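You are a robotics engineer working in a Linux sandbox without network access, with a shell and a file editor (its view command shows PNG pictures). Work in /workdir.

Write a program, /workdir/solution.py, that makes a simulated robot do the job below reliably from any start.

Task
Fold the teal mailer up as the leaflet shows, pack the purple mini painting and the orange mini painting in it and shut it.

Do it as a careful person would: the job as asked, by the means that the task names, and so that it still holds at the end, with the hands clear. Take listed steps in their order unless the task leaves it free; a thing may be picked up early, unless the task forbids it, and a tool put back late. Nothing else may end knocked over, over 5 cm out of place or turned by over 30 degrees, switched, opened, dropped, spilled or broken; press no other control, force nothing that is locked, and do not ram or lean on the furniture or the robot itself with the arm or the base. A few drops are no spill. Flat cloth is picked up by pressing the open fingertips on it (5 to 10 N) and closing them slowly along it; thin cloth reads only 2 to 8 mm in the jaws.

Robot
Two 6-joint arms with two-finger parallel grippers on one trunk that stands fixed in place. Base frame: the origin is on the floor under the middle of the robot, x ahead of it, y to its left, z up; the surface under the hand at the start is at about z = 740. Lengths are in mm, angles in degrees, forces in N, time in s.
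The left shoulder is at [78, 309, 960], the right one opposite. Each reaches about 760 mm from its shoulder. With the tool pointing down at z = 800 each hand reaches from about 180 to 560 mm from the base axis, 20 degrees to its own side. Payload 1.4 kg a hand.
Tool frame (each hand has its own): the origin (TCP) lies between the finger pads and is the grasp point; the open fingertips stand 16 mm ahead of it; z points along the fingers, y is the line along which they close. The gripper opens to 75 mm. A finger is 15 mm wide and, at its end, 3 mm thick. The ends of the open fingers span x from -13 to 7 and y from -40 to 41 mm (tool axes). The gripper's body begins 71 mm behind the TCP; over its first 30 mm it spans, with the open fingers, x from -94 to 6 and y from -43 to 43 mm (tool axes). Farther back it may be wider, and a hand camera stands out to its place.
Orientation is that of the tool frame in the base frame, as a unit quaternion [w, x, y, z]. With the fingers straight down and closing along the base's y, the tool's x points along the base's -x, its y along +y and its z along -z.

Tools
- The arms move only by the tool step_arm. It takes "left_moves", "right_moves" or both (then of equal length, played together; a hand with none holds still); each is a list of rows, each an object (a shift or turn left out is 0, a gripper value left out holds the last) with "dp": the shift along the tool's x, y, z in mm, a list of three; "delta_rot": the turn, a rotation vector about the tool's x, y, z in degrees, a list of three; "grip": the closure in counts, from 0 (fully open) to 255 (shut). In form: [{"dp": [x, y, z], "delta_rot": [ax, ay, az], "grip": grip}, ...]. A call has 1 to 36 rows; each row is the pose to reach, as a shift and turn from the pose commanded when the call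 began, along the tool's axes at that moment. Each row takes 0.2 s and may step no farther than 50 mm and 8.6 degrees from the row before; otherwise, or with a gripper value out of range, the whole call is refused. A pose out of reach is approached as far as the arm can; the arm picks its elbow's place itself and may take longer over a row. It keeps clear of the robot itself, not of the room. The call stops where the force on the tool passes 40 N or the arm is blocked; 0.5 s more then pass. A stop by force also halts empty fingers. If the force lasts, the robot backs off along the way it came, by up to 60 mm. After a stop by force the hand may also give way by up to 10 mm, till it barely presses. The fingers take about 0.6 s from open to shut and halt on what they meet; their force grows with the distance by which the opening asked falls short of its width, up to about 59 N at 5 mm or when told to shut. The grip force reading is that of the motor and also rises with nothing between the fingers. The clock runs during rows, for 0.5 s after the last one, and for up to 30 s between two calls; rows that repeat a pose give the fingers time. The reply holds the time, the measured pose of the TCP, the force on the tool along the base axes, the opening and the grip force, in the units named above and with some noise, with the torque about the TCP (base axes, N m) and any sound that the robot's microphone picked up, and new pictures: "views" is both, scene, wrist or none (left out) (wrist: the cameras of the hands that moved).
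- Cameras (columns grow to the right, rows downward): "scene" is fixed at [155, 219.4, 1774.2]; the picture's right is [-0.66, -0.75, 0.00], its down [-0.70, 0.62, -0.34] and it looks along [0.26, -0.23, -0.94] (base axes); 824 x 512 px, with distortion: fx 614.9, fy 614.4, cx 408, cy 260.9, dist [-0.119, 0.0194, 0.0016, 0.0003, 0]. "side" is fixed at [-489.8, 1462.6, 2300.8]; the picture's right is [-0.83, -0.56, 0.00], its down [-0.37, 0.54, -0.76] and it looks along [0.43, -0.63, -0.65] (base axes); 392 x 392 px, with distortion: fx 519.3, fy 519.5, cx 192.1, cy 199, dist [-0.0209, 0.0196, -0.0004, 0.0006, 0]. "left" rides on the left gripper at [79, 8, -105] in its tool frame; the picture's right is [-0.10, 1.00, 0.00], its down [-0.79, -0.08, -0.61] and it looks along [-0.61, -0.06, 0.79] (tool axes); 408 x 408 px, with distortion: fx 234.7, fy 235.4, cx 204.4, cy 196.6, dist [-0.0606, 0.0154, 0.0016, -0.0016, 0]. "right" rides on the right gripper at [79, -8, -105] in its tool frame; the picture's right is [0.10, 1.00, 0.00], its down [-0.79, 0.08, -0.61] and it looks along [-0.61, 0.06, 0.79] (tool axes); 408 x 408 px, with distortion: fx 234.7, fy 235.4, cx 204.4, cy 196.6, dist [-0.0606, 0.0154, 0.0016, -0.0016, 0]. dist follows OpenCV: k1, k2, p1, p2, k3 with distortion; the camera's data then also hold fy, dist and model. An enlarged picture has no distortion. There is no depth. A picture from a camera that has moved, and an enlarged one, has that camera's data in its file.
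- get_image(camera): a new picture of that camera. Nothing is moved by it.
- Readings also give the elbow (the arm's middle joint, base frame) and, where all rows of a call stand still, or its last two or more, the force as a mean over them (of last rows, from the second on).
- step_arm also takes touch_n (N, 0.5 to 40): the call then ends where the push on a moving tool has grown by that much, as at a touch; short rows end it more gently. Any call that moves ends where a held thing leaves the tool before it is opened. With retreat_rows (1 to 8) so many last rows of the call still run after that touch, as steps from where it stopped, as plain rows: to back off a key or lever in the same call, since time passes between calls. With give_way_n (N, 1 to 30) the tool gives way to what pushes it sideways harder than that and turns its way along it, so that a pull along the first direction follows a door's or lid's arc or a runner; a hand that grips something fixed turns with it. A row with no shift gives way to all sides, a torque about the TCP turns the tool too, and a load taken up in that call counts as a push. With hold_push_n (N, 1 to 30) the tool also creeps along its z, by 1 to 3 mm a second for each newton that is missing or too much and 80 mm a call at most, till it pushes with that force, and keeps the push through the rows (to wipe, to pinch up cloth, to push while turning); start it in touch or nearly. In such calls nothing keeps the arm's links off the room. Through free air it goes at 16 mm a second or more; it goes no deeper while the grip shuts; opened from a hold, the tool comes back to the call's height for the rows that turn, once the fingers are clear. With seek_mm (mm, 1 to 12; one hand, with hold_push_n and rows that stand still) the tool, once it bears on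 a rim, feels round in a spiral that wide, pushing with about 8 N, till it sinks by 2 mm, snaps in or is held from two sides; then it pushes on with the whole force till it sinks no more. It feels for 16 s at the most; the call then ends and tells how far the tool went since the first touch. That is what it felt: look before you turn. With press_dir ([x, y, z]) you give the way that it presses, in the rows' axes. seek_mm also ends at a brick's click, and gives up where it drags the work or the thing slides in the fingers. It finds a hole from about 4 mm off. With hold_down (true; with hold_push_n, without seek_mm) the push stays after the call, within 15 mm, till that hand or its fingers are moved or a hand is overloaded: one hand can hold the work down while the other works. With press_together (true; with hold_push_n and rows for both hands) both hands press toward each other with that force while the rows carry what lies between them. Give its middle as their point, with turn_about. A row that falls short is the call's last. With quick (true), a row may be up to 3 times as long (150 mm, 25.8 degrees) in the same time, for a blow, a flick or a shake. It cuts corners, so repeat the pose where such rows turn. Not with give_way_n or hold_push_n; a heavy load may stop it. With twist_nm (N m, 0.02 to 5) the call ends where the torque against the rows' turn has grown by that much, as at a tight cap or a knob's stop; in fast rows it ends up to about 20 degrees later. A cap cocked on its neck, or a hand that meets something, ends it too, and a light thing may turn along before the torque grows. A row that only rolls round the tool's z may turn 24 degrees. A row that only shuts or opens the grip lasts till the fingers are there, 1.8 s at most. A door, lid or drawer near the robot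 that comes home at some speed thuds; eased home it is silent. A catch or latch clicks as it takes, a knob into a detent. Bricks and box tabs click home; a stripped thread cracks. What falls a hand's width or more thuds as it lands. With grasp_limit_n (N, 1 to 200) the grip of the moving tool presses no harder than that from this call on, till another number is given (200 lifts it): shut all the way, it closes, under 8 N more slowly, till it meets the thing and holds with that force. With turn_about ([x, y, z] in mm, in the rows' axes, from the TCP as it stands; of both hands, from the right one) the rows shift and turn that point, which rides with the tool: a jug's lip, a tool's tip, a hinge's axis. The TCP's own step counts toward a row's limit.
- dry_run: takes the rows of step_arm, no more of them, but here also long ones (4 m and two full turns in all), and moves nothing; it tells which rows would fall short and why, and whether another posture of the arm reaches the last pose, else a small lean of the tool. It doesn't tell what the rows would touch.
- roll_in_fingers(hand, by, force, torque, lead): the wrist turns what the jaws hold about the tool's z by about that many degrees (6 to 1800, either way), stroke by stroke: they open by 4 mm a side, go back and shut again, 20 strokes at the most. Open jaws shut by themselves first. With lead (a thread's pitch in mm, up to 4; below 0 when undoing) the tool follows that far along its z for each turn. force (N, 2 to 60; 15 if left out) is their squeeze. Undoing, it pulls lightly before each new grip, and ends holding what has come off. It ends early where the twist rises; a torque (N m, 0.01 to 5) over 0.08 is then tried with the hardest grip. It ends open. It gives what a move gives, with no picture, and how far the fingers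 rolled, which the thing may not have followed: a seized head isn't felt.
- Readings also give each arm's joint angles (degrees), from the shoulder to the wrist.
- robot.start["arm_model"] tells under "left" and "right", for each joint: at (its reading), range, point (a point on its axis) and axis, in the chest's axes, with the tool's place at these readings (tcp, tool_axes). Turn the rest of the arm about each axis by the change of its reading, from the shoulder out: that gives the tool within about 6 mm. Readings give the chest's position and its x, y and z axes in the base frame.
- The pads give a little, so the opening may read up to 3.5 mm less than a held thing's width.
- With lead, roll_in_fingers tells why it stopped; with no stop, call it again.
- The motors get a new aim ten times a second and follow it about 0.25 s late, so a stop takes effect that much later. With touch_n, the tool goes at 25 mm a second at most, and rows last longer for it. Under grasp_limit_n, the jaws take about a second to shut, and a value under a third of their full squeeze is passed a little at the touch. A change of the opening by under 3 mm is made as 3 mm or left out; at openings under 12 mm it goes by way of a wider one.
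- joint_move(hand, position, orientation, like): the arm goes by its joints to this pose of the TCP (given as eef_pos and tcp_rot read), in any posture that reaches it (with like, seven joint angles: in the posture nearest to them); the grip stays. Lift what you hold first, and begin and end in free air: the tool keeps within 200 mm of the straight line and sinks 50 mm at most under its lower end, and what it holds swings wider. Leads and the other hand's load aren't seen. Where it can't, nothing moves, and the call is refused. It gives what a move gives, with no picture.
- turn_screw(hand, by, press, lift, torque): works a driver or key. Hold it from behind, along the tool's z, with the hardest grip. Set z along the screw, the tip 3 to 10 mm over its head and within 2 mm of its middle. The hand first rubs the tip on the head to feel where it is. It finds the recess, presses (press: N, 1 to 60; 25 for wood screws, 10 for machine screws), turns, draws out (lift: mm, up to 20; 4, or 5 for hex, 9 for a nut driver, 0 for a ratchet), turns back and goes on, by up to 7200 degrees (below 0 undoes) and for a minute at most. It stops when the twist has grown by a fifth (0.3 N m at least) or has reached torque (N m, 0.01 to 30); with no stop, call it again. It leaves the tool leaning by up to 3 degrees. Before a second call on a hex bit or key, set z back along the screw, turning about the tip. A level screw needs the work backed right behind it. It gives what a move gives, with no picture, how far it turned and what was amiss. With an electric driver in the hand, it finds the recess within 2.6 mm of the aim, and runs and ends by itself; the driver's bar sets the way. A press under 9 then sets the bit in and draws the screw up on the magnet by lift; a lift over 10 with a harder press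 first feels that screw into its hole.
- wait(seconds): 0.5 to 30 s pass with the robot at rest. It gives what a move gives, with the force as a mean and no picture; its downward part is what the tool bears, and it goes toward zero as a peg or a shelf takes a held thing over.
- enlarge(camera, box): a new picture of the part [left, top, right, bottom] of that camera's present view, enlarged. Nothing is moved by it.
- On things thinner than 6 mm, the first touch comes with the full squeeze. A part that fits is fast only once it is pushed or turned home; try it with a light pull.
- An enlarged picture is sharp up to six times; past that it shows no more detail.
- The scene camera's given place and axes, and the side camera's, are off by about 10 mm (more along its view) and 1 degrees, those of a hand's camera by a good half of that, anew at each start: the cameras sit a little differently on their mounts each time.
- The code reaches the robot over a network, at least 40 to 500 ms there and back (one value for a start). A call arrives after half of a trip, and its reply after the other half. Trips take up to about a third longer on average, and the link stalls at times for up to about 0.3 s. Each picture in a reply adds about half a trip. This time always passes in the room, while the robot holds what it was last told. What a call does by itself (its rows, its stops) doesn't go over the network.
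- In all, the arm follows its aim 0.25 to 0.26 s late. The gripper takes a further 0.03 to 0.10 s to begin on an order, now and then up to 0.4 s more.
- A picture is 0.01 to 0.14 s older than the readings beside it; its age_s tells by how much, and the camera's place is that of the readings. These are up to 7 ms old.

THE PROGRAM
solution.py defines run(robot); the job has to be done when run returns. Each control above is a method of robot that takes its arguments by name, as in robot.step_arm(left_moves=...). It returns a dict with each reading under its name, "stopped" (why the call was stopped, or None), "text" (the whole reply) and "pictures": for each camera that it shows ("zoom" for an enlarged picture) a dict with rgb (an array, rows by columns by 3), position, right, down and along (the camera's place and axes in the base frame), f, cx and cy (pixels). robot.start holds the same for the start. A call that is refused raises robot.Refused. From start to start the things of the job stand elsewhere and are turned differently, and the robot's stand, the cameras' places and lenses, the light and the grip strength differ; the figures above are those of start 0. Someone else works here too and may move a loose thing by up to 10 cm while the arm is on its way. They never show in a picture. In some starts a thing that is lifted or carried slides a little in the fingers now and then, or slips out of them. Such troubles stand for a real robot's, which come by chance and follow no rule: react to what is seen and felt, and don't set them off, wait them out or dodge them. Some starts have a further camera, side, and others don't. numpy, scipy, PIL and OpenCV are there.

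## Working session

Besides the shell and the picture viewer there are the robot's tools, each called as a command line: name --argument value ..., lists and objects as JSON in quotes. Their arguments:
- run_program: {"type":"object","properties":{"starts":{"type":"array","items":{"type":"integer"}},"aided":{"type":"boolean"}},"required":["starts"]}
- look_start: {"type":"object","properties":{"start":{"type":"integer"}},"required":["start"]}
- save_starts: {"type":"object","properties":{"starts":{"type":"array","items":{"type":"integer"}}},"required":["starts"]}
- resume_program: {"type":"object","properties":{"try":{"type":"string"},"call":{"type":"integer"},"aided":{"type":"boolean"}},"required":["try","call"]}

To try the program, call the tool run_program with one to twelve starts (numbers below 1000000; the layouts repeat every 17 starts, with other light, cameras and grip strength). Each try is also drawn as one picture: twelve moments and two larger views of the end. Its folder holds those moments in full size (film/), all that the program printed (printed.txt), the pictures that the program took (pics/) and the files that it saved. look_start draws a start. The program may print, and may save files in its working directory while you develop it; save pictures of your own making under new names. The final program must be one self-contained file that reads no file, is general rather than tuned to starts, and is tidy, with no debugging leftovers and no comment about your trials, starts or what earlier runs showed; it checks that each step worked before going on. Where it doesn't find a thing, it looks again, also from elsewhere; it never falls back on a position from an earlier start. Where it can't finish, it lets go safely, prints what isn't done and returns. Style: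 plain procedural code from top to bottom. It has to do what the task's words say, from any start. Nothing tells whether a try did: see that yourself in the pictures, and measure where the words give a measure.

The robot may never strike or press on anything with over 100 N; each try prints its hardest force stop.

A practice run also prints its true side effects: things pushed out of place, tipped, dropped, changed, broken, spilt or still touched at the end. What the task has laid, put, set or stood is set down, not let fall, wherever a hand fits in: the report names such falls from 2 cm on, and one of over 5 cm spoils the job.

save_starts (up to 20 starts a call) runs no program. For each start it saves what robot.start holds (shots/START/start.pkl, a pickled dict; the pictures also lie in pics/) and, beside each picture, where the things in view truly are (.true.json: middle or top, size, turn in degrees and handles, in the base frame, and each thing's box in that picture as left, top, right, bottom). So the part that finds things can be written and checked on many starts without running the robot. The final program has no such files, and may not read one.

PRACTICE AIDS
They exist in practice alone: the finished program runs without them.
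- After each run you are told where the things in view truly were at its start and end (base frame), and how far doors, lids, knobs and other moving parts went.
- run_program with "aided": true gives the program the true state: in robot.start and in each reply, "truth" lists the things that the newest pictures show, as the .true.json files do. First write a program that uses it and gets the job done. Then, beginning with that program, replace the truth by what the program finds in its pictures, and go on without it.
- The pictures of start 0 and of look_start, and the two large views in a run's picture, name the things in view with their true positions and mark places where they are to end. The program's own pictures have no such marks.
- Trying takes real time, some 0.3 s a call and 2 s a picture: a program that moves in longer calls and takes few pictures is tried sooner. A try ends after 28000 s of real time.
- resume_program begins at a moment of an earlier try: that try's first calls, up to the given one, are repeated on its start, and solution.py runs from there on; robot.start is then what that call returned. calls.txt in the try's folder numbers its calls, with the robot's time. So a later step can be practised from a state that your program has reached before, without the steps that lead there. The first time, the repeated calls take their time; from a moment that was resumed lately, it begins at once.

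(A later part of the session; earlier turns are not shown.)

```bash
cd /workdir/dev; cat src/50_handle.py src/70_lid.py src/90_main.py; cat hook.py; cat mk.py
```

```text
def find_painting(colour):
    """Look for a painting from more and more places till it is seen whole."""
    stands = [None, (340, -200, 0), (420, -120, 0), (300, -280, -20), (330, -60, 20), (440, -260, 0)]
    partly = []
    for stand in stands:
        if stand:
            travel({"right": way((*stand[:2], 930), rot(stand[2] * UP) @ rot([0, -4, 0]) @ DOWN, OPEN)})
        for name in ("right", "scene"):
            seen = see_painting(photo(name), colour)
            if seen and seen[1] < 5:
                return seen[0]
            partly += [seen] if seen else []
    if not partly:
        raise Trouble("the %s painting was not found" % colour)
    return min(partly, key=lambda seen: seen[1])[0]


def painting_grasp(place, level=False):
    """The least slanted waypoint that takes a painting across its width, or None."""
    slants = [(0, 0)] if level else sorted(((a, b) for a in range(-15, 16, 5) for b in range(-35, 36, 5)),
                                           key=lambda slant: 3 * abs(slant[0]) + abs(slant[1]))
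    for slant in slants:
        options = [way((place[0], place[1], TABLE + 5), rot(UP * (place[2] + flip)) @ DOWN @ rot([*slant, 0]), 68)
                   for flip in (0, 180)]
        best = max(options, key=lambda w: margin("right", w))
        if min(margin("right", raised(best, z)) for z in (0, 70)) > 3:
            return best
    return None


def take_painting(colour, level=False):
    """Grip a painting where it lies. Returns its place and the grasp."""
    for _ in range(4):
        place = find_painting(colour)
        grasp = painting_grasp(place, level) or painting_grasp(place)
        if grasp is None:
            raise Trouble("the %s painting is out of reach" % colour)
        travel({"right": raised(grasp, 70)})
        seen = see_painting(photo("right"), colour)
        if not seen or seen[1] > 4 or np.linalg.norm(seen[0][:2] - place[:2]) > 25:
            park("right")
            continue
        place = seen[0]
        grasp = painting_grasp(place, level) or painting_grasp(place) or grasp
        travel({"right": raised(grasp, 40)})
        move({"right": [raised(grasp, 24)]})
        settle("right")
        move({"right": [grasp]}, step=8)
        move({"right": [dict(grasp, width=SHUT)]}, dwell=4, grasp_limit_n=GRIP)
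        if holds_painting():
            return place, grasp
        move({"right": [dict(grasp, width=OPEN), raised(grasp, 70)]}, grasp_limit_n=200)
        park("right")
    raise Trouble("the %s painting could not be gripped" % colour)


def holds_painting():
    return abs(opening("right") - PAINTING[1] + 1) < 5


def set_aside(colour):
    """Lay a painting by the table's right edge, clear of the folding and where it can be gripped upright."""
    aside = max(-335, S["table"]["right"] + 80)
    for _ in range(4):
        place = find_painting(colour)
        inmost = (CORNERS @ rot([0, 0, place[2]]).T)[:, 1].max() + place[1]
        if inmost < aside + 40 and painting_grasp(place, level=True):
            S[colour] = place
            return
        other = find_painting("orange" if colour == "purple" else "purple")
        place, grasp = take_painting(colour)
        spots = [vec(x, aside) for x in range(int(max(280, S["table"]["near"] + 70)), 521, 10)]
        spot = max(spots, key=lambda s: min(np.linalg.norm(s - other[:2]), 135) - .01 * abs(s[0] - 520 * (colour == "orange")))
        goals = [dict(grasp, point=vec(*spot, TABLE + 5), axes=rot(UP * (flip - place[2])) @ grasp["axes"], width=SHUT)
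                 for flip in (0, 180)]
        goal = max(goals, key=lambda w: margin("right", w))
        move({"right": [here("right", 24 * UP)]})
        move({"right": swing_path("right", here("right"), raised(goal, 24))}, step=20, turn=5)
        if holds_painting():
            move({"right": [dict(goal, push=-1.5 * UP)]}, step=6)
        move({"right": [here("right", width=70)]}, dwell=2, grasp_limit_n=200)
        move({"right": [here("right", 70 * UP)]})
        park("right")
    raise Trouble("the %s painting could not be set aside" % colour)


# ---------------------------------------------------------------- sliding the blank

# Pairs of inside corners of the blank's outline that two fingertips can steer it by.
FRONT_CORNERS = [((-144, -64), (144, -64))]
CORNER_PAIRS = [((-97, 122), (97, 122)), ((-144, -64), (144, 64)), ((-144, 64), (144, -64)),
                ((-97, 122), (144, -64)), ((97, 122), (-144, -64))]


def on_blank(place, x, y):
    return vec(place[0], place[1], TABLE) + rot([0, 0, place[2]]) @ vec(x, y, 0)


def slide_path(start, goal, count=12):
    """Places from start to goal that keep the blank short of the table's far limit."""
    outline = np.vstack([panel[3] for panel in PANELS.values()])
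    first, last = on_blank(start, 0, 55), on_blank(goal, 0, 55)
    path = []
    for part in np.linspace(0, 1, count + 1):
        turn = start[2] + wrap(goal[2] - start[2]) * part
        x, y, _ = first + (last - first) * part - rot([0, 0, turn]) @ vec(0, 55, 0)
        farthest = x + (outline @ vec(cos(turn), -sin(turn))).max()
        path.append(vec(x - max(0, farthest - S["table"]["far"] + 10) * (0 < part < 1), y, turn))
    return path


def fingertip_track(hand, corner, path):
    """Waypoints of a shut hand that stays in a corner of the blank for as much of a path as it can."""
    best = []
    for lean, sideways in ((15, False), (25, False), (35, False), (45, False), (20, True)):
        track = []
        for place in path:
            point = on_blank(place, *corner)
            toward = vec(.34, .94 * SIDE[hand], 0) if sideways else (vec(60, 420 * SIDE[hand], 0) - point) * (1, 1, 0)
            w = way(point, tool_axes(leaning(toward, lean), np.cross(UP, toward if sideways else -toward)), SHUT)
            if min(margin(hand, w), margin(hand, raised(w, 40))) < 4 or point[0] < S["table"]["near"] + 12:
                break
            track.append(w)
        best = max(best, track, key=len)
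    return best


def slide_blank(goal, pairs):
    """Steer the blank to a place with a fingertip of each hand in a corner of its outline."""
    for _ in range(6):
        if (abs(wrap(S["place"] - goal)) < (9, 18, 3)).all() and np.linalg.norm(S["place"][:2] - goal[:2]) < 30:
            return
        path = slide_path(S["place"], goal)
        options = []
        for pair in pairs:
            for corners in (pair, pair[::-1]):
                tracks = {hand: fingertip_track(hand, corner, path) for hand, corner in zip(SIDE, corners)}
                apart = [(a["point"] - b["point"])[1] > 40 for a, b in zip(*tracks.values())]
                options.append(((apart + [False]).index(False), tracks))
        count, tracks = max(options, key=lambda option: option[0])
        if count < 2:
            raise Trouble("no corners of the blank can be reached")
        before = S["place"]
        travel({hand: raised(tracks[hand][0], 50) for hand in SIDE})
        locate("right")
        if np.linalg.norm(S["place"] - before) > 4:
            continue
        move({hand: [raised(tracks[hand][0], 10)] for hand in SIDE})
        settle(*SIDE)
        move({hand: [dict(tracks[hand][0], push=-3 * UP)] for hand in SIDE}, step=4)
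        for track in tracks.values():
            for a, b in zip(track, track[1:]):
                b["push"] = 3 * (unit(b["point"] - a["point"]) - UP)
        move({hand: track[1:count] for hand, track in tracks.items()}, step=10)
        catch_up({hand: track[count - 1]["point"] + track[count - 1]["push"] * (1, 1, 0) for hand, track in tracks.items()}, (1, 1, 0))
        move({hand: [eased(hand), raised(eased(hand), 60)] for hand in SIDE}, step=12)
        S["place"] = path[count - 1]
        locate("right")
    raise Trouble("the blank could not be slid into place")




# ---------------------------------------------------------------- packing

def packing_place():
    """Where the box stands with its lid alongside the right arm, clear of the wrist."""
    x = max(375, S["table"]["near"] + 125)
    return vec(x, 20, np.degrees(np.arctan2(320, x - 60)) - 174)


def pack(colour, layer):
    """Lay a painting in the box, on as many others as layer says."""
    def over(x, y, z, width=SHUT, press=0.0):
        return way(at(x, y, z), tool_axes(-UP, along(0, -1, 0)), width, -press * UP)

    rest = 2 * HALF + layer * PAINTING[2] + 5
    set_aside(colour)
    take_painting(colour, level=True)
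    move({"right": [here("right", 40 * UP)]})
    move({"right": swing_path("right", here("right"), over(175, -12, 92)) + [over(12, -1, 88)]}, step=20)
    settle("right")
    print(see_painting(photo("right"), colour, 83), over(12, -1, 88)["point"], S["place"])
    ZOOM("right", 200)
    move({"right": [over(12, -1, rest + 3), over(12, -1, rest, press=2)]}, step=7)
    ZOOM("right", 200)
    move({"right": [dict(eased("right"), width=61)]}, dwell=2, grasp_limit_n=200)
    move({"right": [here("right", (92 - rest) * UP)]}, step=10)
    ZOOM("right", 200)
    move({"right": [over(175, -12, 100, OPEN)]})
# ---------------------------------------------------------------- the job

def begin(robot):
    S.update({"robot": robot, "reply": robot.start, "clicks": 0, "folds": {}, "scene error": np.zeros(6)})
    for hand in SIDE:
        S[hand] = dict(zero=np.zeros(6), mount=np.zeros(6), tip=TIP)
        take_over(hand)


def survey():
    """Find the blank, calibrate the arms and cameras on it, and measure the table."""
    for _ in range(3):
        find_blank()
        cameras = calibrate()
        if cameras:
            break
    else:
        raise Trouble("the arms could not be calibrated")
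    left, right, scene = overviews()
    fitted, _, agree, _ = fit_camera(scene, S["place"])
    if agree > 60:
        S["scene error"] = np.r_[rotvec(scene["axes"].T @ fitted["axes"]), (fitted["position"] - scene["position"]) @ scene["axes"]]
    measure_table(cameras + [left, right, shifted(scene, S["scene error"])])


def work_place():
    """Where the blank is folded: front wall to the robot, all of it on the table and clear of the far things."""
    table = S["table"]
    x = max(min(350, table["far"] - 295), table["near"] + 132)
    return vec(x, max(-335, table["right"] + 80) + 355, -90)

# ======== DEV HOOK
import pickle as _pk, os as _os, threading as _th, time as _time
np.set_printoptions(precision=1, suppress=True, linewidth=200)
TRUTH = {}
def _note(r):
    for t in (r.get('truth') or []): TRUTH[t['name'].replace('teal mailer ', '')] = dict(t, seen=r.get('clock'))
class Spy:
    def __init__(s, r): s.r = r; s.start = r.start; s.Refused = r.Refused; s.n = 0; _note(r.start)
    def __getattr__(s, k):
        def f(**a):
            r = getattr(s.r, k)(**a); s.n += 1; _note(r)
            for l in r['text'].split('\n'):
                if k in ('step_arm','wait') and not l.startswith(('left_', 'right_', 'chest', 'clock', 'truth')) and 'joints allow' not in l and 'stops so far' not in l and l.strip(): print('  >>', l[:160])
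            return r
        return f
def loc(p): return rot([0, 0, -S['place'][2]]) @ (p - at(0, 0, 0))
def truth(tag=''):
    ab = lambda n: ''.join(w[0] for w in n.split()).upper() + ('p' if n.endswith('top') else '')
    m = TRUTH.get('teal mailer')
    if m: print(f"  T{S['reply']['clock']:.0f} {tag} box", m['centre'], m['yaw'], m.get('tilt'), ' '.join(f"{ab(n)}={t['now']:.0f}" for n, t in sorted(TRUTH.items()) if abs(t.get('now', 0)) > 3.4))
def peek(tag='', w=100, p=None):
    c = shifted(S['cam0'], S['scene error']); u, v = project(c, at(0, 20, 40) if p is None else p); H, W = S['cam0']['rgb'].shape[:2]; wx = w * W / H
    S['robot'].enlarge(camera='scene', box=[int(max(0, u - wx)), int(max(0, v - w)), int(min(W, u + wx)), int(min(H, v + w))]); truth(tag)
def rep(*hs):
    print(f"   t{S['reply']['clock']:.0f}", *[f"{h[0]} {loc(true_tip(h))} e{loc(true_tip(h)) - loc(here(h)['point'])} o{opening(h):.1f}/{S['reply'][h+'_grip_force']:.1f}" for h in hs])
_CK = {}
def ck(name):
    _CK[name] = (S['robot'].n + S.get('n0', 0), _pk.dumps({k: ({a: b for a, b in v.items() if a not in ('pictures', 'arm_model', 'truth')} if k == 'reply' else v) for k, v in S.items() if k != 'robot'}))
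    _pk.dump(_CK, open('ck.pkl', 'wb')); print('== ck', name, _CK[name][0], 't%.0f' % S['reply']['clock'])
def _bark(): print('WATCHDOG', flush=True); _os._exit(1)
_t = _th.Timer(WD_SECONDS, _bark); _t.daemon = True; _t.start()
def dev_start(robot):
    robot = Spy(robot)
    if RESUME:
        n, blob = RESUME; S.update(_pk.loads(blob)); S['robot'] = robot; S['n0'] = n
    else:
        begin(robot); c = camera_of(robot.start['pictures']['scene']); c['rgb'] = np.zeros(c['rgb'].shape[:2] + (0,)); S['cam0'] = c
    return robot
def DBG(tag, *hs):
    if hs: rep(*hs)
    peek(tag)
def tipzoom(h, tip, w=34, tag=''):
    s = SIDE[h]; d = vec(*tip) - vec(79, 8 * s, -105)
    rt = vec(-.1 * s, 1, 0); dn = vec(-.79, -.08 * s, -.61); al = vec(-.61, -.06 * s, .79)
    u = 204 + 235 * d @ rt / (d @ al); v = 197 + 235 * d @ dn / (d @ al)
    S['robot'].enlarge(camera=h, box=[int(max(0,u - w)), int(max(0,v - w)), int(min(408,u + w)), int(min(408,v + w))]); rep(h)
    if tag: truth(tag)
def dry(h, p, R):
    p0, R0 = S[h]['command']
    return S['robot'].dry_run(**{h + '_moves': [dict(dp=(R0.T @ (p - p0)).tolist(), delta_rot=rotvec(R0.T @ R).tolist())]})['text']
_ZN=[0]
def ZOOM(h, w=100, tip=None):
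    s = SIDE[h]; d = vec(2,0,16) - vec(79, 8 * s, -105)
    rt = vec(-.1 * s, 1, 0); dn = vec(-.79, -.08 * s, -.61); al = vec(-.61, -.06 * s, .79)
    u = 204 + 235 * d @ rt / (d @ al); v = 197 + 235 * d @ dn / (d @ al)
    r = S['robot'].enlarge(camera=h, box=[int(max(0,u - w)), int(max(0,v - w)), int(min(408,u + w)), int(min(408,v + w))])
    pic = r['pictures']['zoom']; c = camera_of(pic); tcp, axes = read_pose(h)
    c.update(joints=read_joints(h), in_tool=(axes.T @ (c["position"] - tcp), axes.T @ c["axes"])); c = mounted(c, h, S[h]['zero'], S[h]['mount'])
    im = np.ascontiguousarray(pic['rgb'][..., ::-1]); L = lambda P, col: cv2.polylines(im, [np.int32(np.clip(project(c, P), -2000, 2000) * 8)], True, col, 1, cv2.LINE_AA, 3)
    for n, (R, t) in panel_frames(S['place'], S['folds']).items():
        k = vec(*PANELS[n][3]); L(np.c_[k, np.full(len(k), 3)] @ R.T + t, (0, 0, 255))
    p, R = true_pose(h); o = opening(h) / 2
    for g in (-1, 1): L(vec((7, g * o, 16), (7, g * (o + 3), 16), (-3, g * (o + 3), 16), (-3, g * o, 16)) @ R.T + p, (0, 255, 255))
    _ZN[0] += 1; cv2.imwrite('z%02d.png' % _ZN[0], im); rep(h)
def DBG2(angle, force, h):
    e = loc(true_tip(h)) - loc(here(h)['point']); print(f"[{angle:.0f}:F{force:.1f} e{e[0]:.0f},{e[1]:.0f},{e[2]:.0f}]", end='')
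"""mk.py exp.py [run:checkpoint]"""
import sys,glob,pickle,os
os.chdir('/workdir/dev')
src=''.join(open(f).read() for f in sorted(glob.glob('src/*.py')))
if len(sys.argv)>1:
    res='None'
    if len(sys.argv)>2:
        n,name=sys.argv[2].split(':');d=glob.glob('/workdir/runs/%s*'%n.zfill(3))[0];c=pickle.load(open(d+'/ck.pkl','rb'))[name];res=repr(c);print('resume',os.path.basename(d),'call',c[0])
    src+='\nRESUME='+res+'\n'+open('hook.py').read().replace('WD_SECONDS',os.environ.get('WD','2400'))+open(sys.argv[1]).read()
compile(src,'solution.py','exec');open('../solution.py','w').write(src)
```

```bash
cd /workdir/dev; cat src/60_fold.py
```

```text
# ---------------------------------------------------------------- folding
#
# Every move below is written for the right hand on the mailer's right side;
# for the left hand it is mirrored.

def sided(hand, x, y, z):
    """A direction of the mailer's frame, mirrored for the left hand."""
    return along(-SIDE[hand] * x, y, z)


def pose(hand, point, bearing, lean, roll, width=SHUT, push=(0, 0, 0), tip=TIP):
    """A waypoint whose wrist leans toward a bearing (0 is outward, 90 toward the lid).

    At roll 0 the hand's camera is on the upper side, at -90 on the side of lesser bearings.
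    """
    toward = sided(hand, cos(bearing), sin(bearing), 0)
    axes = tool_axes(leaning(toward, lean), np.cross(UP, toward)) @ rot(-SIDE[hand] * roll * UP)
    return way(at(0, 0, 0) + sided(hand, *point), axes, width, sided(hand, *push), tip)


def wait(seconds):
    S["reply"] = S["robot"].wait(seconds=seconds)


def backed(waypoint, distance):
    """The waypoint drawn back along the fingers, without its push."""
    return dict(waypoint, point=waypoint["point"] - distance * waypoint["axes"][:, 2], push=np.zeros(3))


def go_home(hand):
    """Go where the hand's camera sees the whole mailer from the side."""
    lookout = pose(hand, (185, -45 - max(0, S["place"][0] - 340), 165), -15, 15, 155)
    square, centre = rot((-90 - S["place"][2]) * UP), at(0, 0, 0)
    travel({hand: dict(lookout, point=centre + square @ (lookout["point"] - centre), axes=square @ lookout["axes"])})


def pinch_up(hand, crease, edge, outward, angle, sense, hold=6):
    """Start a fold on a flat panel; returns about the angle at which it is left standing.

    One fingertip presses beside the crease while the other closes on the panel's edge;
    the hand then rolls about the crease. sense is 1 if the tool's y is to point outward.
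    """
    width = np.linalg.norm(vec(*edge) - vec(*crease)) + 1.5
    line = unit(sided(hand, *(vec(*edge) - vec(*crease)), 0))
    hinge = np.cross(sided(hand, *outward, 0), UP)
    sense *= -SIDE[hand]
    slip = np.zeros(3)

    def grip(turn, jaws, press, share=0.0, height=0.0, out=0.0):
        """The outer fingertip bears a share of the press."""
        tilt = np.interp(turn, (10, 34), (0, 8))
        axes = rot(hinge * turn) @ tool_axes(-UP, sense * line) @ rot([0, -tilt, 0])
        offset = vec(0, sense * share * width, 0)
        point = at(0, 0, 3 + height) + sided(hand, *edge, 0) + (out - width) * line + slip + axes @ offset
        return way(point, axes, jaws, -press * UP, vec(5, -sense * width / 2, 16) + offset)

    travel({hand: grip(-5, width, 0, 1, 55, 6)})
    locate(hand)
    move({hand: [grip(-5, width, 0, 1, 9, 6)]})
    settle(hand)
    against = grip(-5, width, 2, 1, 2, -2)
    move({hand: [grip(-5, width, 0, 1, 3, 6), grip(-5, width, 2, 1, 2, 6), against]}, step=2.5)
    catch_up({hand: against["point"]}, (1, 1, 0))
    slip += (true_tip(hand) - grip(-5, width, 2, 1)["point"]) * (1, 1, 0)
    move({hand: [grip(-2, width, 3, .6), grip(-2, width, 20, .4)]}, step=3, turn=1)
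    move({hand: [grip(-2, width - 12, 20, .4)]}, grasp_limit_n=8)
    move({hand: [grip(-.5, width - 12, 20)]}, turn=.2)
    rep(hand)
    turns = [turn for turn in range(2, angle + 1, 2) if margin(hand, grip(turn, width, 20)) > 0]
    move({hand: [grip(turn, width - 12, 20) for turn in turns]}, turn=2, grasp_limit_n=11)
    caught = opening(hand) > width - 11
    wait(hold if caught else .5)
    DBG('pinch', hand)
    move({hand: [grip(turn, width - 12, 20) for turn in turns[len(turns) // 2:][::-1]]})
    last = turns[len(turns) // 2]
    move({hand: [grip(last, width + 6, 10), grip(last, width + 6, 0, height=3)]}, grasp_limit_n=200)
    move({hand: [backed(here(hand), 45)]}, step=10)
    return .4 * turns[-1] if caught else 0


def first_fit(hand, options):
    """The first waypoint that the arm reaches with ease, else the one that it reaches best."""
    def ease(waypoint):
        return min(margin(hand, waypoint), margin(hand, raised(waypoint, 30)), 5)

    return max(options, key=ease)


def hold_down(hand, waypoint):
    """Pin the card to the table with the shut fingers."""
    travel({hand: raised(waypoint, 45)})
    move({hand: [raised(waypoint, 8)]})
    settle(hand)
    move({hand: [raised(waypoint, 0), waypoint]}, step=3)


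def let_up(hand):
    move({hand: [here(hand, push=-UP), here(hand, 8 * UP)]}, step=4)
    move({hand: [here(hand, 37 * UP)]})


def behind(name, folds, x, y, force):
    """Point just behind a folded panel, given on the flat blank, and a push on the panel there."""
    axes, shift = panel_frames(np.zeros(3), folds)[name]
    return axes @ vec(x, y, HALF - 5) + shift - TABLE * UP, force * axes[:, 2]


def hold_side(hand, ys):
    """Pin a side wall that still lies flat."""
    hold_down(hand, first_fit(hand, [pose(hand, (146, y, 3), 0, 30, -90, push=(0, 0, -19)) for y in ys]))


def spatula(hand, point, bearing, lean, roll, push=(0, 0, 0), width=OPEN):
    """A waypoint for the tip of the lower finger of an open hand."""
    waypoint = pose(hand, point, bearing, lean, roll, width, push)
    return dict(waypoint, tip=vec(2, -np.sign(waypoint["axes"][2, 1]) * (width / 2 + 1.5), 16))


def back_lifter(angle, force=0.0, x=73):
    point, push = behind("back", {"back": angle}, x, np.interp(angle, (20, 60), (98, 104)), force)
    point[2] = max(point[2], 5)
    bearing, lean, roll = (np.interp(angle, (25, 50, 98), values) for values in ((-10, -10, 0), (66, 72, 72), (-90, -105, -145)))
    return spatula("right", point, bearing, lean, roll, push - (.15 * force, 0, 0))


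def lift_back_ear():
    S["folds"]["right back ear"] = pinch_up("right", (85, 82), (137.6, 82), (1, 0), 40, -1)
    go_home("right")
    locate("right", ["right back ear"])
    DBG('ear')


def softness(hand):
    """Matrix of how many mm the tool's tip gives way for each N."""
    arm = S[hand]
    torques = lever_arms(hand, arm_joints(hand, *arm["pose"])[0], arm["tip"])
    return 1000 * np.radians(torques.T @ (torques * (1 / STIFFNESS + FLEX)[:, None]))


def sweep(hand, pusher, angles, most=8):
    """Push a panel round its crease, as hard as it takes for the fingertip to keep to its arc."""
    force, drag = 1.0, np.zeros(3)
    for angle in angles:
        for _ in range(3):
            waypoint = pusher(angle, 1)
            normal = unit(waypoint["push"])
            drag -= normal * (normal @ drag)
            drag *= min(1, (1 + .6 * force) / (np.linalg.norm(drag) + 1e-6))
            move({hand: [dict(waypoint, push=force * normal + drag)]}, step=6)
            lag = waypoint["point"] - true_tip(hand)
            more = .7 * np.linalg.solve(softness(hand) + np.eye(3), lag)
            force, drag = np.clip(force + more @ normal, 0, most), drag + more
            DBG2(angle, force, hand)
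            if lag @ normal < 5 or force == most:
                break


def on_panel(name, folds, x, y, slant, width, push=(0, 0, 0), hand="right"):
    """A waypoint that has a panel between the jaws at a point of the flat blank, the wrist toward a bearing."""
    axes, shift = panel_frames(S["place"], folds)[name]
    back = axes @ vec(-SIDE[hand] * cos(slant), sin(slant), 0)
    return way(axes @ vec(-SIDE[hand] * x, y, HALF) + shift, tool_axes(-back, -SIDE[hand] * axes[:, 2]), width, push)


def start_back_wall():
    """Take the back wall by its ear and bend it off the table."""
    def grip(angle, width, x=100, ear=32, down=0):
        return on_panel("right back ear", {"back": angle, "right back ear": ear}, x, 92, 10, width, -down * UP)

    entry = spatula("right", (150, 90, 5), 5, 60, -90, width=40)
    travel({"right": raised(entry, 70)})
    move({"right": [entry]})
    settle("right")
    move({"right": [spatula("right", (103, 91, 6), 10, 60, -90, width=40)]}, step=6)
    move({"right": [grip(0, width) for width in (30, 20, 10, 3)]}, step=3)
    move({"right": [grip(0, SHUT)]}, dwell=3, grasp_limit_n=GRIP)
    DBG('grip', 'right')
    move({"right": [grip(angle, SHUT, down=min(3, angle / 8)) for angle in range(5, 56, 5)]}, turn=3)
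    wait(6)
    DBG('held', 'right')
    move({"right": [grip(angle, SHUT, down=(angle - 25) / 10) for angle in range(50, 24, -5)]})
    move({"right": [grip(25, 24)]}, dwell=2, grasp_limit_n=200)
    move({"right": [grip(25, 24, x=170)]})
    S["folds"].update({"back": 24, "right back ear": 14})
    DBG('rest')


def stand_back_wall():
    """Lift the back wall by a finger slid under it."""
    go_home("right")
    locate("right", ["back", "right back ear"])
    hold_down("left", pose("left", (22, -10, 3), -35, 20, 150, push=(0, 0, -19)))
    first = max(5, S["folds"]["back"] - 12)
    travel({"right": raised(back_lifter(first, x=160), 70)})
    move({"right": [back_lifter(first, x=160)]})
    settle("right")
    move({"right": [back_lifter(first)]}, step=6)
    DBG('in', 'right')
    sweep("right", back_lifter, np.linspace(first + 14, 100, 10))
    wait(6)
    DBG('held', 'right', 'left')
    move({"right": [back_lifter(angle) for angle in range(90, 44, -5)]}, step=8)
    move({"right": [here("right", along(90, 0, 10))]})
    let_up("left")
    S["folds"]["back"] = 55
    DBG('rest')


def back_pusher(angle, force=0.0, out=0):
    """Pushes high up, on the lid and its wing, where little force does it."""
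    x, radius, bearing, lean = (np.interp(angle, (50, 75, 100, 125, 145), values) for values in (
        (104, 102, 88, 66, 58), (98, 112, 118, 114, 106), (0, 6, 15, 20, 20), (70, 68, 60, 45, 35)))
    point, push = behind("back", {"back": angle}, x + out, 56.5 + radius, force)
    return pose("right", point, bearing, lean, -90, push=push)


def front_pusher(angle, force=0.0, out=0):
    radius, bearing, lean, roll = (np.interp(angle, (8, 24, 36, 55, 85, 143), values) for values in (
        (47, 52, 54, 54, 54, 52), (-5, -20, -36, -42, -52, -55), (68, 62, 56, 56, 54, 42), (-90, -77, -63, -62, -72, -85)))
    point, push = behind("front", {"front": angle}, 70 + out, -56.5 - radius, force)
    point[2] = max(point[2], 2)
    return spatula("right", point, bearing, lean, roll, push)


def start_front_wall():
    S["folds"]["front"] = pinch_up("right", (72, -56.5), (72, -119.3), (0, -1), 50, 1, hold=10)
    go_home("right")
    locate("right", ["front", "back"])
    DBG('front')


def crease_front_wall():
    hold_down("left", pose("left", (25, 30, 3), 0, 35, -170, push=(0, 0, -17)))
    first = max(0, S["folds"]["front"] - 14)
    travel({"right": raised(front_pusher(first, out=85), 70)})
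    move({"right": [raised(front_pusher(first, out=85), 5)]})
    settle("right")
    move({"right": [dict(front_pusher(first, out=out), push=along(-1, 0, -1)) for out in (80, 0)]}, step=5)
    catch_up({"right": front_pusher(first)["point"]}, (1, 1, 0))
    DBG('in', 'right')
    sweep("right", front_pusher, np.linspace(first + 14, 146, 15))
    wait(8)
    DBG('held', 'right', 'left')
    move({"right": [front_pusher(angle) for angle in range(140, 69, -5)]}, step=8)
    move({"right": [here("right", 60 * UP)]})
    let_up("left")
    S["folds"]["front"] = 84
    DBG('rest')


def crease_back_wall():
    """Bend the back wall far over, so that it springs back to upright."""
    go_home("right")
    locate("right", ["back", "right back ear"])
    hold_side("left", range(-40, 41, 20))
    first = max(30, int(S["folds"]["back"]) - 10)
    travel({"right": raised(back_pusher(first, out=50), 40)})
    move({"right": [back_pusher(first, out=50), back_pusher(first)]}, step=10)
    DBG('in', 'right')
    sweep("right", back_pusher, np.linspace(first + 15, 144, 11), most=2)
    wait(8)
    DBG('held', 'right', 'left')
    move({"right": [back_pusher(angle) for angle in range(140, 74, -5)]}, step=12)
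    move({"right": [here("right", along(70, 0, 20))]})
    S["folds"]["back"] = 84
    DBG('rest')


def ear_pusher(hand, end):
    name = "right %s ear" % end
    slants = {"back": ((15, 12, 0, -15, -30, -45), (58,) * 6, (-76,) * 6),
              "front": ((-62, -50, -30, -18, -12, 0), (30, 36, 44, 46, 46, 46), (-82, -70, -60, -60, -58, -42))}[end]

    def pusher(angle, force=0.0):
        folds = {end: S["folds"][end] + 6 * cos(angle), name: angle}
        point, push = behind(name, folds, np.interp(angle, (0, 45), (128, 125)), 84 if end == "back" else -84, force)
        return pose(hand, point, *(np.interp(angle, (0, 45, 75, 100, 125, 155), values) for values in slants), push=push)

    return pusher


def fold_ear(hand, end):
    """Bend an ear far into the box, so that it springs back to the side's line."""
    name, pusher = "%s %s ear" % (hand, end), ear_pusher(hand, end)
    first = S["folds"].get(name, 0) - 14
    travel({hand: backed(pusher(first), 20)})
    move({hand: [pusher(first)]}, step=10)
    sweep(hand, pusher, np.linspace(first + 24, 158, 9), most=2.5)
    wait(4)
    move({hand: [pusher(angle) for angle in range(150, 69, -10)]}, step=12)
    move({hand: [backed(here(hand), 40)]})
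    S["folds"].update({name: 90, end: min(S["folds"][end], 66)})
    DBG('rest')


def side_folds(outer, over, hand="right"):
    """Folds of a side whose inner wall is turned by an angle against its outer wall."""
    top = np.interp(over, (20, 60, 180), (0, 22, 90))
    return {hand + " outer": outer, hand + " top": top, hand + " inner": over - top}


def straddling(hand, lean, tilt):
    """Orientation that closes across a side wall, the wrist leaning outward and tilted toward the front."""
    wrist = sided(hand, sin(lean) * cos(tilt), -sin(tilt), cos(lean) * cos(tilt))
    return tool_axes(-wrist, SIDE[hand] * sided(hand, cos(lean), 0, -sin(lean)))


def side_roller(hand):
    """The upper fingertip lifts a side and turns it over; the lower one then backs the outer wall."""
    def pusher(angle, force=0.0):
        outer, over = (np.interp(angle, (0, 20, 42, 68, 94, 120, 146, 166, 271), values) for values in (
            (0, 0, 12, 30, 50, 70, 88, 91, 91), (0, 20, 30, 38, 44, 50, 58, 75, 180)))
        x, y = np.interp(angle, (120, 166, 271), (198, 191, 202)), np.interp(angle, (42, 120, 200, 260), (0, -15, -15, -10))
        upper, push = behind("right inner", side_folds(outer, over), x, y, force)
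        upper[2] = max(upper[2], 2)
        lean = np.interp(angle, (20, 94, 146, 166, 190, 213, 236, 259), (53, 58, 54, 45, 31, 20, 10, 0))
        axes = straddling(hand, lean, np.interp(angle, (42, 146, 180), (8, 30, 33)))
        width = min(np.interp(angle, (68, 120), (SHUT, 58)), (96 - upper[0]) / cos(lean) - 3 if angle > 146 else OPEN)
        tip = vec(2, -SIDE[hand] * (width / 2 + 1.5), 16)
        return way(at(0, 0, 0) + sided(hand, *upper), axes, width, sided(hand, *push), tip)

    return pusher


def front_grip(place, sense, width, angle):
    """A waypoint that has the standing front wall between the jaws, to one side of its notch."""
    axes, shift = panel_frames(place, {"front": angle})["front"]
    return way(axes @ vec(-28 * sense, -98, HALF) + shift, tool_axes(axes[:, 1], sense * axes[:, 2]), width)


def take_front(hands, places):
    """Grip the front wall with a hand that can follow it to all the places. Returns the hand and its sense."""
    def ease(option):
        return min(margin(option[0], raised(front_grip(place, option[1], 40, 84), z)) for place in places for z in (0, 40))

    hand, sense = max(itertools.product(hands, (1, -1)), key=ease)
    grasp = front_grip(S["place"], sense, 40, np.clip(S["folds"]["front"], 74, 88))
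    park(OTHER[hand])
    travel({hand: backed(grasp, 45)})
    move({hand: [grasp]}, step=10)
    move({hand: [dict(grasp, width=SHUT)]}, dwell=2, grasp_limit_n=GRIP)
    return hand, sense


def let_go(hand, distance=50):
    move({hand: [dict(eased(hand), width=32)]}, dwell=2, grasp_limit_n=200)
    move({hand: [backed(here(hand), distance)]})


def shift_box(goal, hands=SIDE):
    """Slide the mailer to a place by its standing front wall."""
    for _ in range(4):
        change = np.r_[(goal - S["place"])[:2], wrap(goal[2] - S["place"][2])]
        if (abs(change) < (8, 22, 5)).all():
            return
        places = np.linspace(S["place"], S["place"] + change, 6)
        hand, sense = take_front(hands, places)
        move({hand: [dict(front_grip(place, sense, SHUT, 86), push=-UP) for place in places]}, step=8)
        let_go(hand)
        S["place"], S["folds"]["front"] = places[-1], max(82, S["folds"]["front"])
        go_home(hand)
        locate(hand, ["front", "back"])
        DBG('shifted')
    raise Trouble("the mailer could not be slid into place")


def right_walls():
    """Set the end walls upright again, after folding their ears has leant them outward."""
    _, sense = take_front(["left"], [S["place"]])
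    move({"left": [dict(front_grip(S["place"], sense, SHUT, 90), push=-8 * UP)]})
    S["folds"]["front"] = 88
    travel({"right": back_pusher(50, out=50)})
    move({"right": [back_pusher(50), back_pusher(75, .4), back_pusher(98, .8)]}, step=9, dwell=3)
    DBG('held', 'right')
    move({"right": [back_pusher(76), back_pusher(76, out=60)]}, step=12)
    let_go("left")
    S["folds"].update(front=81, back=81)


def lid_holder(hand, back, width, press=0.0, tipped=0.0):
    """A waypoint that holds the lid by an upper corner, the box tipped toward this hand."""
    turn, edge = rot(np.cross(UP, sided(hand, 1, 0, 0)) * tipped), at(0, 0, 0) + sided(hand, 88, 0, 0)
    folds = {"back": min(back, 90), "lid": max(back - 90, 0)}
    level = on_panel("lid", folds, 60, 208, 20, width, -press * UP, hand)
    return dict(level, point=edge + turn @ (level["point"] - edge), axes=turn @ level["axes"])


def hold_lid(hand):
    """Hold the box by its lid, which keeps the back wall upright."""
    back = S["folds"]["back"]
    travel({hand: backed(lid_holder(hand, back, 50), 85)})
    move({hand: [lid_holder(hand, back, 50)]}, step=12)
    move({hand: [lid_holder(hand, back, SHUT)]}, dwell=4, grasp_limit_n=30)
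    move({hand: [lid_holder(hand, angle, SHUT, 3) for angle in np.linspace(back, 94, 5)]}, step=8)
    S["folds"]["back"] = 92


def seat_tabs(hand, clicks):
    """Squeeze the inner wall upright, rocking its tabs over the base, then press them home till both have clicked."""
    def squeeze(x, lean, width):
        return way(at(0, 0, 0) + sided(hand, x, -8, 21), straddling(hand, lean, 33), width)

    move({hand: [squeeze(79, 0, 20), squeeze(81, 4, 12), squeeze(83, 8, SHUT)]}, turn=2, dwell=3, grasp_limit_n=25)
    move({hand: [squeeze(85, -3, SHUT)]}, turn=2, dwell=1)
    rep(hand); truth('squeezed')
    wall = true_tip(hand)
    top = way(wall + sided(hand, -1, -12, TABLE + 67 - wall[2]), straddling(hand, 0, 26), SHUT)
    move({hand: [dict(eased(hand), width=24)]}, dwell=2, grasp_limit_n=200)
    move({hand: [dict(raised(top, 14), width=24)]}, step=10)
    move({hand: [raised(top, 6)]}, dwell=2)
    settle(hand)
    move({hand: [top, dict(top, push=-7 * UP)]}, step=3, dwell=1)
    if S["clicks"] < clicks + 2:
        move({hand: [dict(top, push=-16 * UP)]}, dwell=2)
    DBG('pressed', hand)
    let_up(hand)


def roll_side(hand):
    """Raise a side, roll its inner wall over the ears and lock its tabs in the base."""
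    holder, roller, clicks = OTHER[hand], side_roller(hand), S["clicks"]

    def low(x, z):
        return dict(roller(0), point=at(0, 0, 0) + sided(hand, x, 0, z))

    travel({hand: low(240, 40)})
    hold_lid(holder)
    move({hand: [low(238, 6)], holder: [lid_holder(holder, 94, SHUT, 0, 7)]}, step=8, turn=2)
    settle(hand)
    DBG('tipped', holder)
    move({hand: [low(203, 5)]}, step=6)
    move({hand: [roller(34, .5)], holder: [lid_holder(holder, 94, SHUT, 1)]}, step=5, turn=2)
    move({holder: [lid_holder(holder, 94, SHUT, 6)]})
    sweep(hand, roller, np.linspace(46, 259, 19), most=4)
    DBG('rolled', hand)
    seat_tabs(hand, clicks)
    S["folds"].update(side_folds(90, 180, hand), front=88, back=90)
    let_go(holder, 85)
    DBG('rest')
```

```bash
cd /workdir/dev; cat x2.py; echo ------; cat x3.py; echo ------; cat fk.py; echo -----; cat fake.py; echo ----; cat clr.py; echo ----; cat opt.py; echo ----; cat dp.py; echo; cat sub.py; nproc
```

```text
def run(robot):
    dev_start(robot); hand='right'
    seat_tabs(hand)
    let_go('left',85); DBG('rest'); ck('side1')
------
def run(robot):
    robot=dev_start(robot); park('right','left'); rng=np.random.default_rng(1); out=[]
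    def row(h,w):
        p0,R0=S[h]['command'];return dict(dp=(R0.T@(w['point']-w['axes']@w['tip']-p0)).tolist(),delta_rot=rotvec(R0.T@w['axes']).tolist())
    def ok(h,w): return arm_joints(h,w['point']-w['axes']@w['tip'],w['axes'])[1]>6 and beam_gap(h,arm_joints(h,w['point']-w['axes']@w['tip'],w['axes'])[0],75)>25
    def rnd(h,X): return pose(h,(X,rng.uniform(-50,50),rng.uniform(20,130)),rng.uniform(-90,20),rng.uniform(0,60),rng.uniform(-200,40))
    while len(out)<130:
        a,b=rnd('left',rng.uniform(-20,60)),rnd('right',260)
        c=dict(b,point=b['point']+along(-260,0,0))
        if not(ok('left',a) and all(ok('right',dict(b,point=b['point']+along(-k,0,0))) for k in (0,90,180,260))): continue
        out.append(('arm',a,b,c,robot.dry_run(left_moves=[row('left',a)]*2,right_moves=[row('right',b),row('right',c)])['text']))
    n=0
    while n<130:
        b=pose('right',(rng.uniform(0,220),20,rng.uniform(5,120)),rng.uniform(-100,10),rng.uniform(0,70),rng.uniform(-200,40)); c=dict(b,point=b['point']+along(0,-150,0))
        qc=arm_joints('right',c['point']-c['axes']@TIP,c['axes'])
        if not ok('right',b) or qc[1]<3 or beam_gap('right',qc[0],75)>15: continue
        n+=1;out.append(('body',None,b,c,robot.dry_run(right_moves=[row('right',b),row('right',c)])['text']))
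    _pk.dump((out,opening('left'),opening('right')),open('guard.pkl','wb')); print(out[0][-1],out[-1][-1])
------
from fake import *
import time
clr.rep=clr.truth=clr.peek=clr.ck=lambda *a:None
def full(): return {'front':82,'back':81,**{f'{h} {e} ear':88 for h in SIDE for e in ('front','back')}}
def f():
    S['folds']=full()
    for h in SIDE: S[h]['pose']=read_pose(h)
    park('left');go_home('right')
    for h in ('right',): roll_side(h);park(OTHER[h]);go_home(h)
t=time.time();trial(f,((360,0,-90),(376,40,-90)));print(time.time()-t)
-----
"""run step code without physics: reports IK limits"""
from clr import *
import clr,sys
class Fake:
    def step_arm(s,**k):
        r=dict(S['reply'],text='',stopped=None)
        for h in SIDE:
            if h+'_moves' in k:
                p,R=S[h]['command'];q=Rotation.from_matrix(R).as_quat();r[h+'_eef_pos']=p;r[h+'_tcp_rot']=[q[3],*q[:3]]
                pr=np.zeros(3);rr=np.eye(3)
                for row in k[h+'_moves']:
                    if 'grip' in row: r[h+'_opening']=max(75*(1-row['grip']/255),s.stop)
                    d=np.linalg.norm(vec(*row['dp'])-pr);a=np.linalg.norm(rotvec(rr.T@rot(row['delta_rot'])));pr=vec(*row['dp']);rr=rot(row['delta_rot'])
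                    if d>50 or a>8.6: print('  ROW too long',h,round(d),round(a,1),s.where())
        return r
    def where(s):
        f=sys._getframe();o=[]
        while f: o.append('%s:%d'%(f.f_code.co_name,f.f_lineno));f=f.f_back
        return [x for x in o if not x.startswith(('where','step_arm','send','move','<','ma'))][:2]
    def wait(s,seconds): return S['reply']
    stop=58
    start={h+k:v for h in SIDE for k,v in(('_eef_pos',[300,280*SIDE[h],950]),('_tcp_rot',[0,0,1,0]),('_opening',75))}
clr.locate=lambda *a,**k:None;clr.settle=lambda *a:None;clr.DBG=lambda *a:None;clr.ZOOM=clr.DBG2=lambda *a:None;clr.true_tip=lambda h:clr.here(h)["point"]
_ma=clr.motor_aim;LOW={}
def ma(h,tcp,axes,push,tip):
    q=_ma(h,tcp,axes,push,tip);m=min(arm_joints(h,tcp,axes)[1],arm_joints(h,*arm_pose(h,q)[:2])[1]+2)
    k=(h,*S['robot'].where())
    if m<3 and m<LOW.get(k,(9,))[0]: LOW[k]=(round(m),q.round())
    return q
clr.motor_aim=ma
def trial(f,places=((300,20,-90),(350,20,-90),(430,30,-90))):
    for p in places:
        begin(Fake());S['place']=vec(*p);S['table']=dict(near=p[0]-135,far=p[0]+300,right=-450);LOW.clear()
        try: f()
        except Trouble as e: print(p,'TROUBLE',e,__import__('traceback').format_exc().split('\n')[-5:-3])
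        print(p,LOW)
----
import glob
exec(''.join(open(f).read() for f in sorted(glob.glob('/workdir/dev/src/*.py'))))
from scipy.spatial import cKDTree
np.set_printoptions(precision=0,suppress=True,linewidth=200)
def _box(x0,x1,y0,y1,z0,z1,s=5):
    g=np.stack(np.meshgrid(*[np.linspace(a,b,max(2,int((b-a)/s)+1)) for a,b in((x0,x1),(y0,y1),(z0,z1))],indexing='ij'),-1)
    m=np.ones(g.shape[:3],bool);m[1:-1,1:-1,1:-1]=0;return g[m]
ZS=[-60,-50,-47,-40,-30,-20,-10,0,16]
_F=np.vstack([_box(np.interp(z,ZS,[-95,-95,-95,-73,-55,-42,-31,-20,-3]),7,0,np.interp(z,ZS,[23,23,21,17,13,9.5,7,5,2.5]),z,z,2.5) for z in np.arange(16,-60,-2.)])
def _caps(a,b,r):
    L=np.linalg.norm(b-a);d=(b-a)/L;u=unit(np.cross(d,vec(.3,.5,.8)));v=np.cross(d,u)
    return np.array([a+d*s+r*(u*cos(t)+v*sin(t)) for s in np.arange(0,L+1,8) for t in range(0,360,15)])
_B=np.vstack([_box(-95,7,-43,43,-84,-56),_caps(vec(-44,0,-84),vec(-44,0,-200),29),_box(-95,-70,-15,15,-105,-84)])
_C=np.vstack([_caps(vec(-16,0,-119),vec(75,0,-119),5),_box(72,99,-20,20,-132,-104)])
def cloud(h,w,width):
    R=w['axes'];p=w['point']-R@w['tip'];q,m=arm_joints(h,p,R);_,_,A,J=arm_pose(h,q)
    f=np.vstack([_F+(0,width/2,0),(_F+(0,width/2,0))*(1,-1,1)])
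    tipm=f[:,2]>6
    return {'tip':f[tipm]@R.T+p,'fin':f[~tipm]@R.T+p,'body':_B@R.T+p,'cam':_C@R.T+p,'arm':np.vstack([_caps(J[4]+unit(J[4]-J[3])*30,J[3],42),_caps(J[3],J[2],38),_caps(J[4],J[4]+96*A[4],33),_caps(J[4]+95*A[4],J[4]+96*A[4],16)])},q,m
def pdist(P,name,fr):
    L=(P-fr[1])@fr[0];c=vec(*PANELS[name][3]);n=np.roll(c,-1,0);e=n-c
    t=np.clip((((L[:,None,:2]-c)*e).sum(2))/(e*e).sum(1),0,1);d=np.linalg.norm(L[:,None,:2]-c-t[...,None]*e,axis=2).min(1)
    x,y=L[:,0,None],L[:,1,None]
    ins=(((c[:,1]>y)!=(n[:,1]>y))&(x<c[:,0]+(y-c[:,1])*e[:,0]/(e[:,1]+1e-9))).sum(1)%2==1
    return np.hypot(np.where(ins,0,d),np.maximum(abs(L[:,2]-1.5)-1.5,0)).min()
def ab(n): return ''.join(w[0] for w in n.split()).upper() if ' ' in n else n
def clear(tag,folds,lim=10,**hands):
    fr=panel_frames(S['place'],folds);out=[];cl={}
    for h,w in hands.items():
        c,q,m=cloud(h,w,w['width'] or 0);cl[h]=np.vstack(list(c.values()));o=[f'{h[0]} m{m:.0f}']
        if m<3: o.append(str(q))
        for part,P in c.items():
            if part!='tip' and P[:,2].min()-TABLE<lim and part!='fin' or part=='fin' and P[:,2].min()-TABLE<4: o.append(f'{part}/table {P[:,2].min()-TABLE:.0f}')
            if part=='tip': continue
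            b=P[(P[:,2]>800)&(P[:,2]<930)]
            if len(b) and b[:,0].min()<175 and part!='arm': o.append(f'{part}/beam x{b[:,0].min():.0f}')
            Pn=P[np.linalg.norm(P-at(0,0,50),axis=1)<330]
            for n in fr:
                if not len(Pn): break
                d=pdist(Pn,n,fr[n])
                if d<(lim if part!='fin' else lim*.4): o.append(f'{part}/{ab(n)} {d:.0f}')
        if h=='right' and cl[h][:,1].min()<-390: o.append('ymin %.0f'%cl[h][:,1].min())
        out.append(' '.join(o))
    if len(cl)==2:
        d=cKDTree(cl['left']).query(cl['right'])[0].min();out.append('hands %.0f'%d)
    print(tag,' | '.join(out))
S.update(place=vec(370,20,-90),left=dict(zero=np.zeros(6)),right=dict(zero=np.zeros(6)))
X,Y=vec(0,-1,0),vec(1,0,0)
----
from clr import *
import clr,itertools
from functools import lru_cache
def _pts(n):
    c=vec(*PANELS[n][3]);g=np.stack(np.meshgrid(np.arange(c[:,0].min(),c[:,0].max(),3),np.arange(c[:,1].min(),c[:,1].max(),3)),-1).reshape(-1,2)
    g=g[[cv2.pointPolygonTest(np.float32(c),tuple(map(float,p)),False)>=0 for p in g]]
    return np.vstack([np.c_[g,np.full(len(g),1.5)],EDGES[n][0]])
PT={n:_pts(n) for n in PANELS}
def scene(folds,skip=(),extra=None):
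    fr=panel_frames(vec(0,0,0),folds);P=[];N=[]
    for n in fr:
        p=PT[n]@fr[n][0].T+fr[n][1]-(0,0,TABLE)
        if n in skip or p[:,2].max()<4: continue
        P.append(p);N+=[n]*len(p)
    if extra is not None: P.append(extra);N+=['other']*len(extra)
    if not P: P=[vec([0,0,-500])];N=['none']
    return cKDTree(np.vstack(P)),N
def tolocal(P): return (P-at(0,0,0))@rot([0,0,S['place'][2]])
def gap(h,w,sc,tipfree=14):
    """min clearance (mm) and its name"""
    c,q,m=cloud(h,w,w['width'] or 0);best=(99,'')
    R=w['axes'];p=w['point']-R@w['tip']
    for part,P in c.items():
        if part=='tip': continue
        k=1
        if part=='fin':
            z=((P-p)@R)[:,2];P=P[z<16-tipfree][::3];k=2
        else: P=P[::2]
        L=tolocal(P);best=min(best,((L[:,2].min()-3)*k,part+'/table'))
        for t,N in sc:
            d,i=t.query(L,distance_upper_bound=40)
            j=d.argmin()
            if d[j]<40: best=min(best,((d[j]-1.5)*k,part+'/'+ab(N[i[j]])))
    return best
def handcloud(h,w): return tolocal(np.vstack(list(cloud(h,w,w['width'] or 0)[0].values())))
def search(h,make,grid,sc,xs=(295,375),top=6,cap=25,tipfree=14):
    """make(**params) -> list of (way, scenes or None)"""
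    out=[]
    for vals in itertools.product(*grid.values()):
        kw=dict(zip(grid,vals));m=99
        for x in xs:
            S['place']=vec(x,20,-90);ws=make(**kw);m=min([m]+[margin(h,w) for w,_ in ws])
            if m<2: break
        if m<2: continue
        g=(99,'')
        for w,s in ws:
            g=min(g,gap(h,w,s or sc,tipfree))
            if g[0]<1: break
        out.append((float(round(min(g[0],cap,2.5*m),1)),round(m),round(g[0]),g[1],kw))
    out.sort(key=lambda o:(-o[0],-o[1]))
    for o in out[:top]: print(o)
    if not out: print('none')
----
from opt import *
from clr import _F,_B,_C,_caps
_Fs=_F[_F[:,2]<3][::4];_Bs=_B[::2];_Cs=_C[::2]
def fgap(h,w,sc,tipfree=14):
    R=w['axes'];p=w['point']-R@w['tip'];wd=w['width'] or 0;_,_,A,J=arm_pose(h,arm_joints(h,p,R)[0])
    f=_Fs[_Fs[:,2]<16-tipfree]+(0,wd/2,0);best=(99,'')
    for part,P,k in (('fin',np.vstack([f,f*(1,-1,1)])@R.T+p,2),('body',_Bs@R.T+p,1),('cam',_Cs@R.T+p,1),('arm',np.vstack([np.linspace(J[4],J[3],5),np.linspace(J[3],J[2],10),J[4]+32*A[4],J[4]+62*A[4]]),1)):
        L=tolocal(P);r=42*(part=='arm');best=min(best,((L[:,2].min()-3-r)*k,part+'/table'))
        for t,N in sc:
            d,i=t.query(L,distance_upper_bound=30+r);j=d.argmin()
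            if d[j]<30+r: best=min(best,((d[j]-1.5-r)*k,part+'/'+ab(N[i[j]])))
        if best[0]<0: break
    return float(round(best[0],1)),best[1]
def dp(keys,make,scenes,grid,steps,xs=(385,410),ys=(20,),hands=('right','left'),cap=16,tipfree=14,pen=None,extra=None):
    """make(hand,key,*params)->way; scenes(key)->list"""
    G=np.array(list(itertools.product(*grid)),float);sc=[];info=[]
    for k in keys:
        s=scenes(k);row=[];inf=[]
        for g in G:
            m=99;w=make('right',k,*g)
            if pen is not None and min((w['axes']@unit(v))@unit(w['push']) for v in ((0,.15,1),(0,-.15,1),(1,0,1)))<pen: row.append(-25);inf.append('side');continue
            for x in xs:
              for y in ys:
                for h in hands:
                    S['place']=vec(x,y,-90);m=min(m,margin(h,make(h,k,*g)))
                    if m<1: break
                if m<1: break
              if m<1: break
            if m<1: row.append(-20+max(m,-50)*.1);inf.append((round(m),));continue
            gp=fgap('right',make('right',k,*g),s,tipfree);row.append(min(gp[0],2.5*m,cap)+.02*min(m,15)-(extra(k,*g) if extra else 0));inf.append((round(m),round(gp[0]),gp[1]))
        sc.append(np.array(row));info.append(inf)
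    D=np.abs(G[:,None]-G[None])/np.array(steps,float);cost=np.where(D.max(2)<=1.001,(D**2).sum(2)*.3,1e6)
    f=lambda s:np.exp(np.clip((8-s)/3,-20,12))
    V=f(sc[0]);bk=[]
    for s in sc[1:]:
        T=V[:,None]+cost;bk.append(T.argmin(0));V=T.min(0)+f(s)
    i=V.argmin();path=[i]
    for b in bk[::-1]: i=b[i];path.append(i)
    for k,i,inf in zip(keys,path[::-1],info): print(k,G[i],inf[i])

def sub(f,a,b,n=1):
    f='/workdir/dev/src/'+{'h':'10_head','a':'20_arm','m':'30_model','v':'40_vision','p':'50_handle','f':'60_fold','l':'70_lid','j':'90_main'}.get(f,f)+'.py'
    s=open(f).read();assert a in s,a;open(f,'w').write(s.replace(a,b) if n==0 else s.replace(a,b,n))
def between(f,a,b,new):
    f='/workdir/dev/src/'+{'h':'10_head','a':'20_arm','m':'30_model','v':'40_vision','p':'50_handle','f':'60_fold','l':'70_lid','j':'90_main'}.get(f,f)+'.py'
    s=open(f).read();i=s.index(a);j=s.index(b,i+1) if b else len(s);open(f,'w').write(s[:i]+new+s[j:])
2
```

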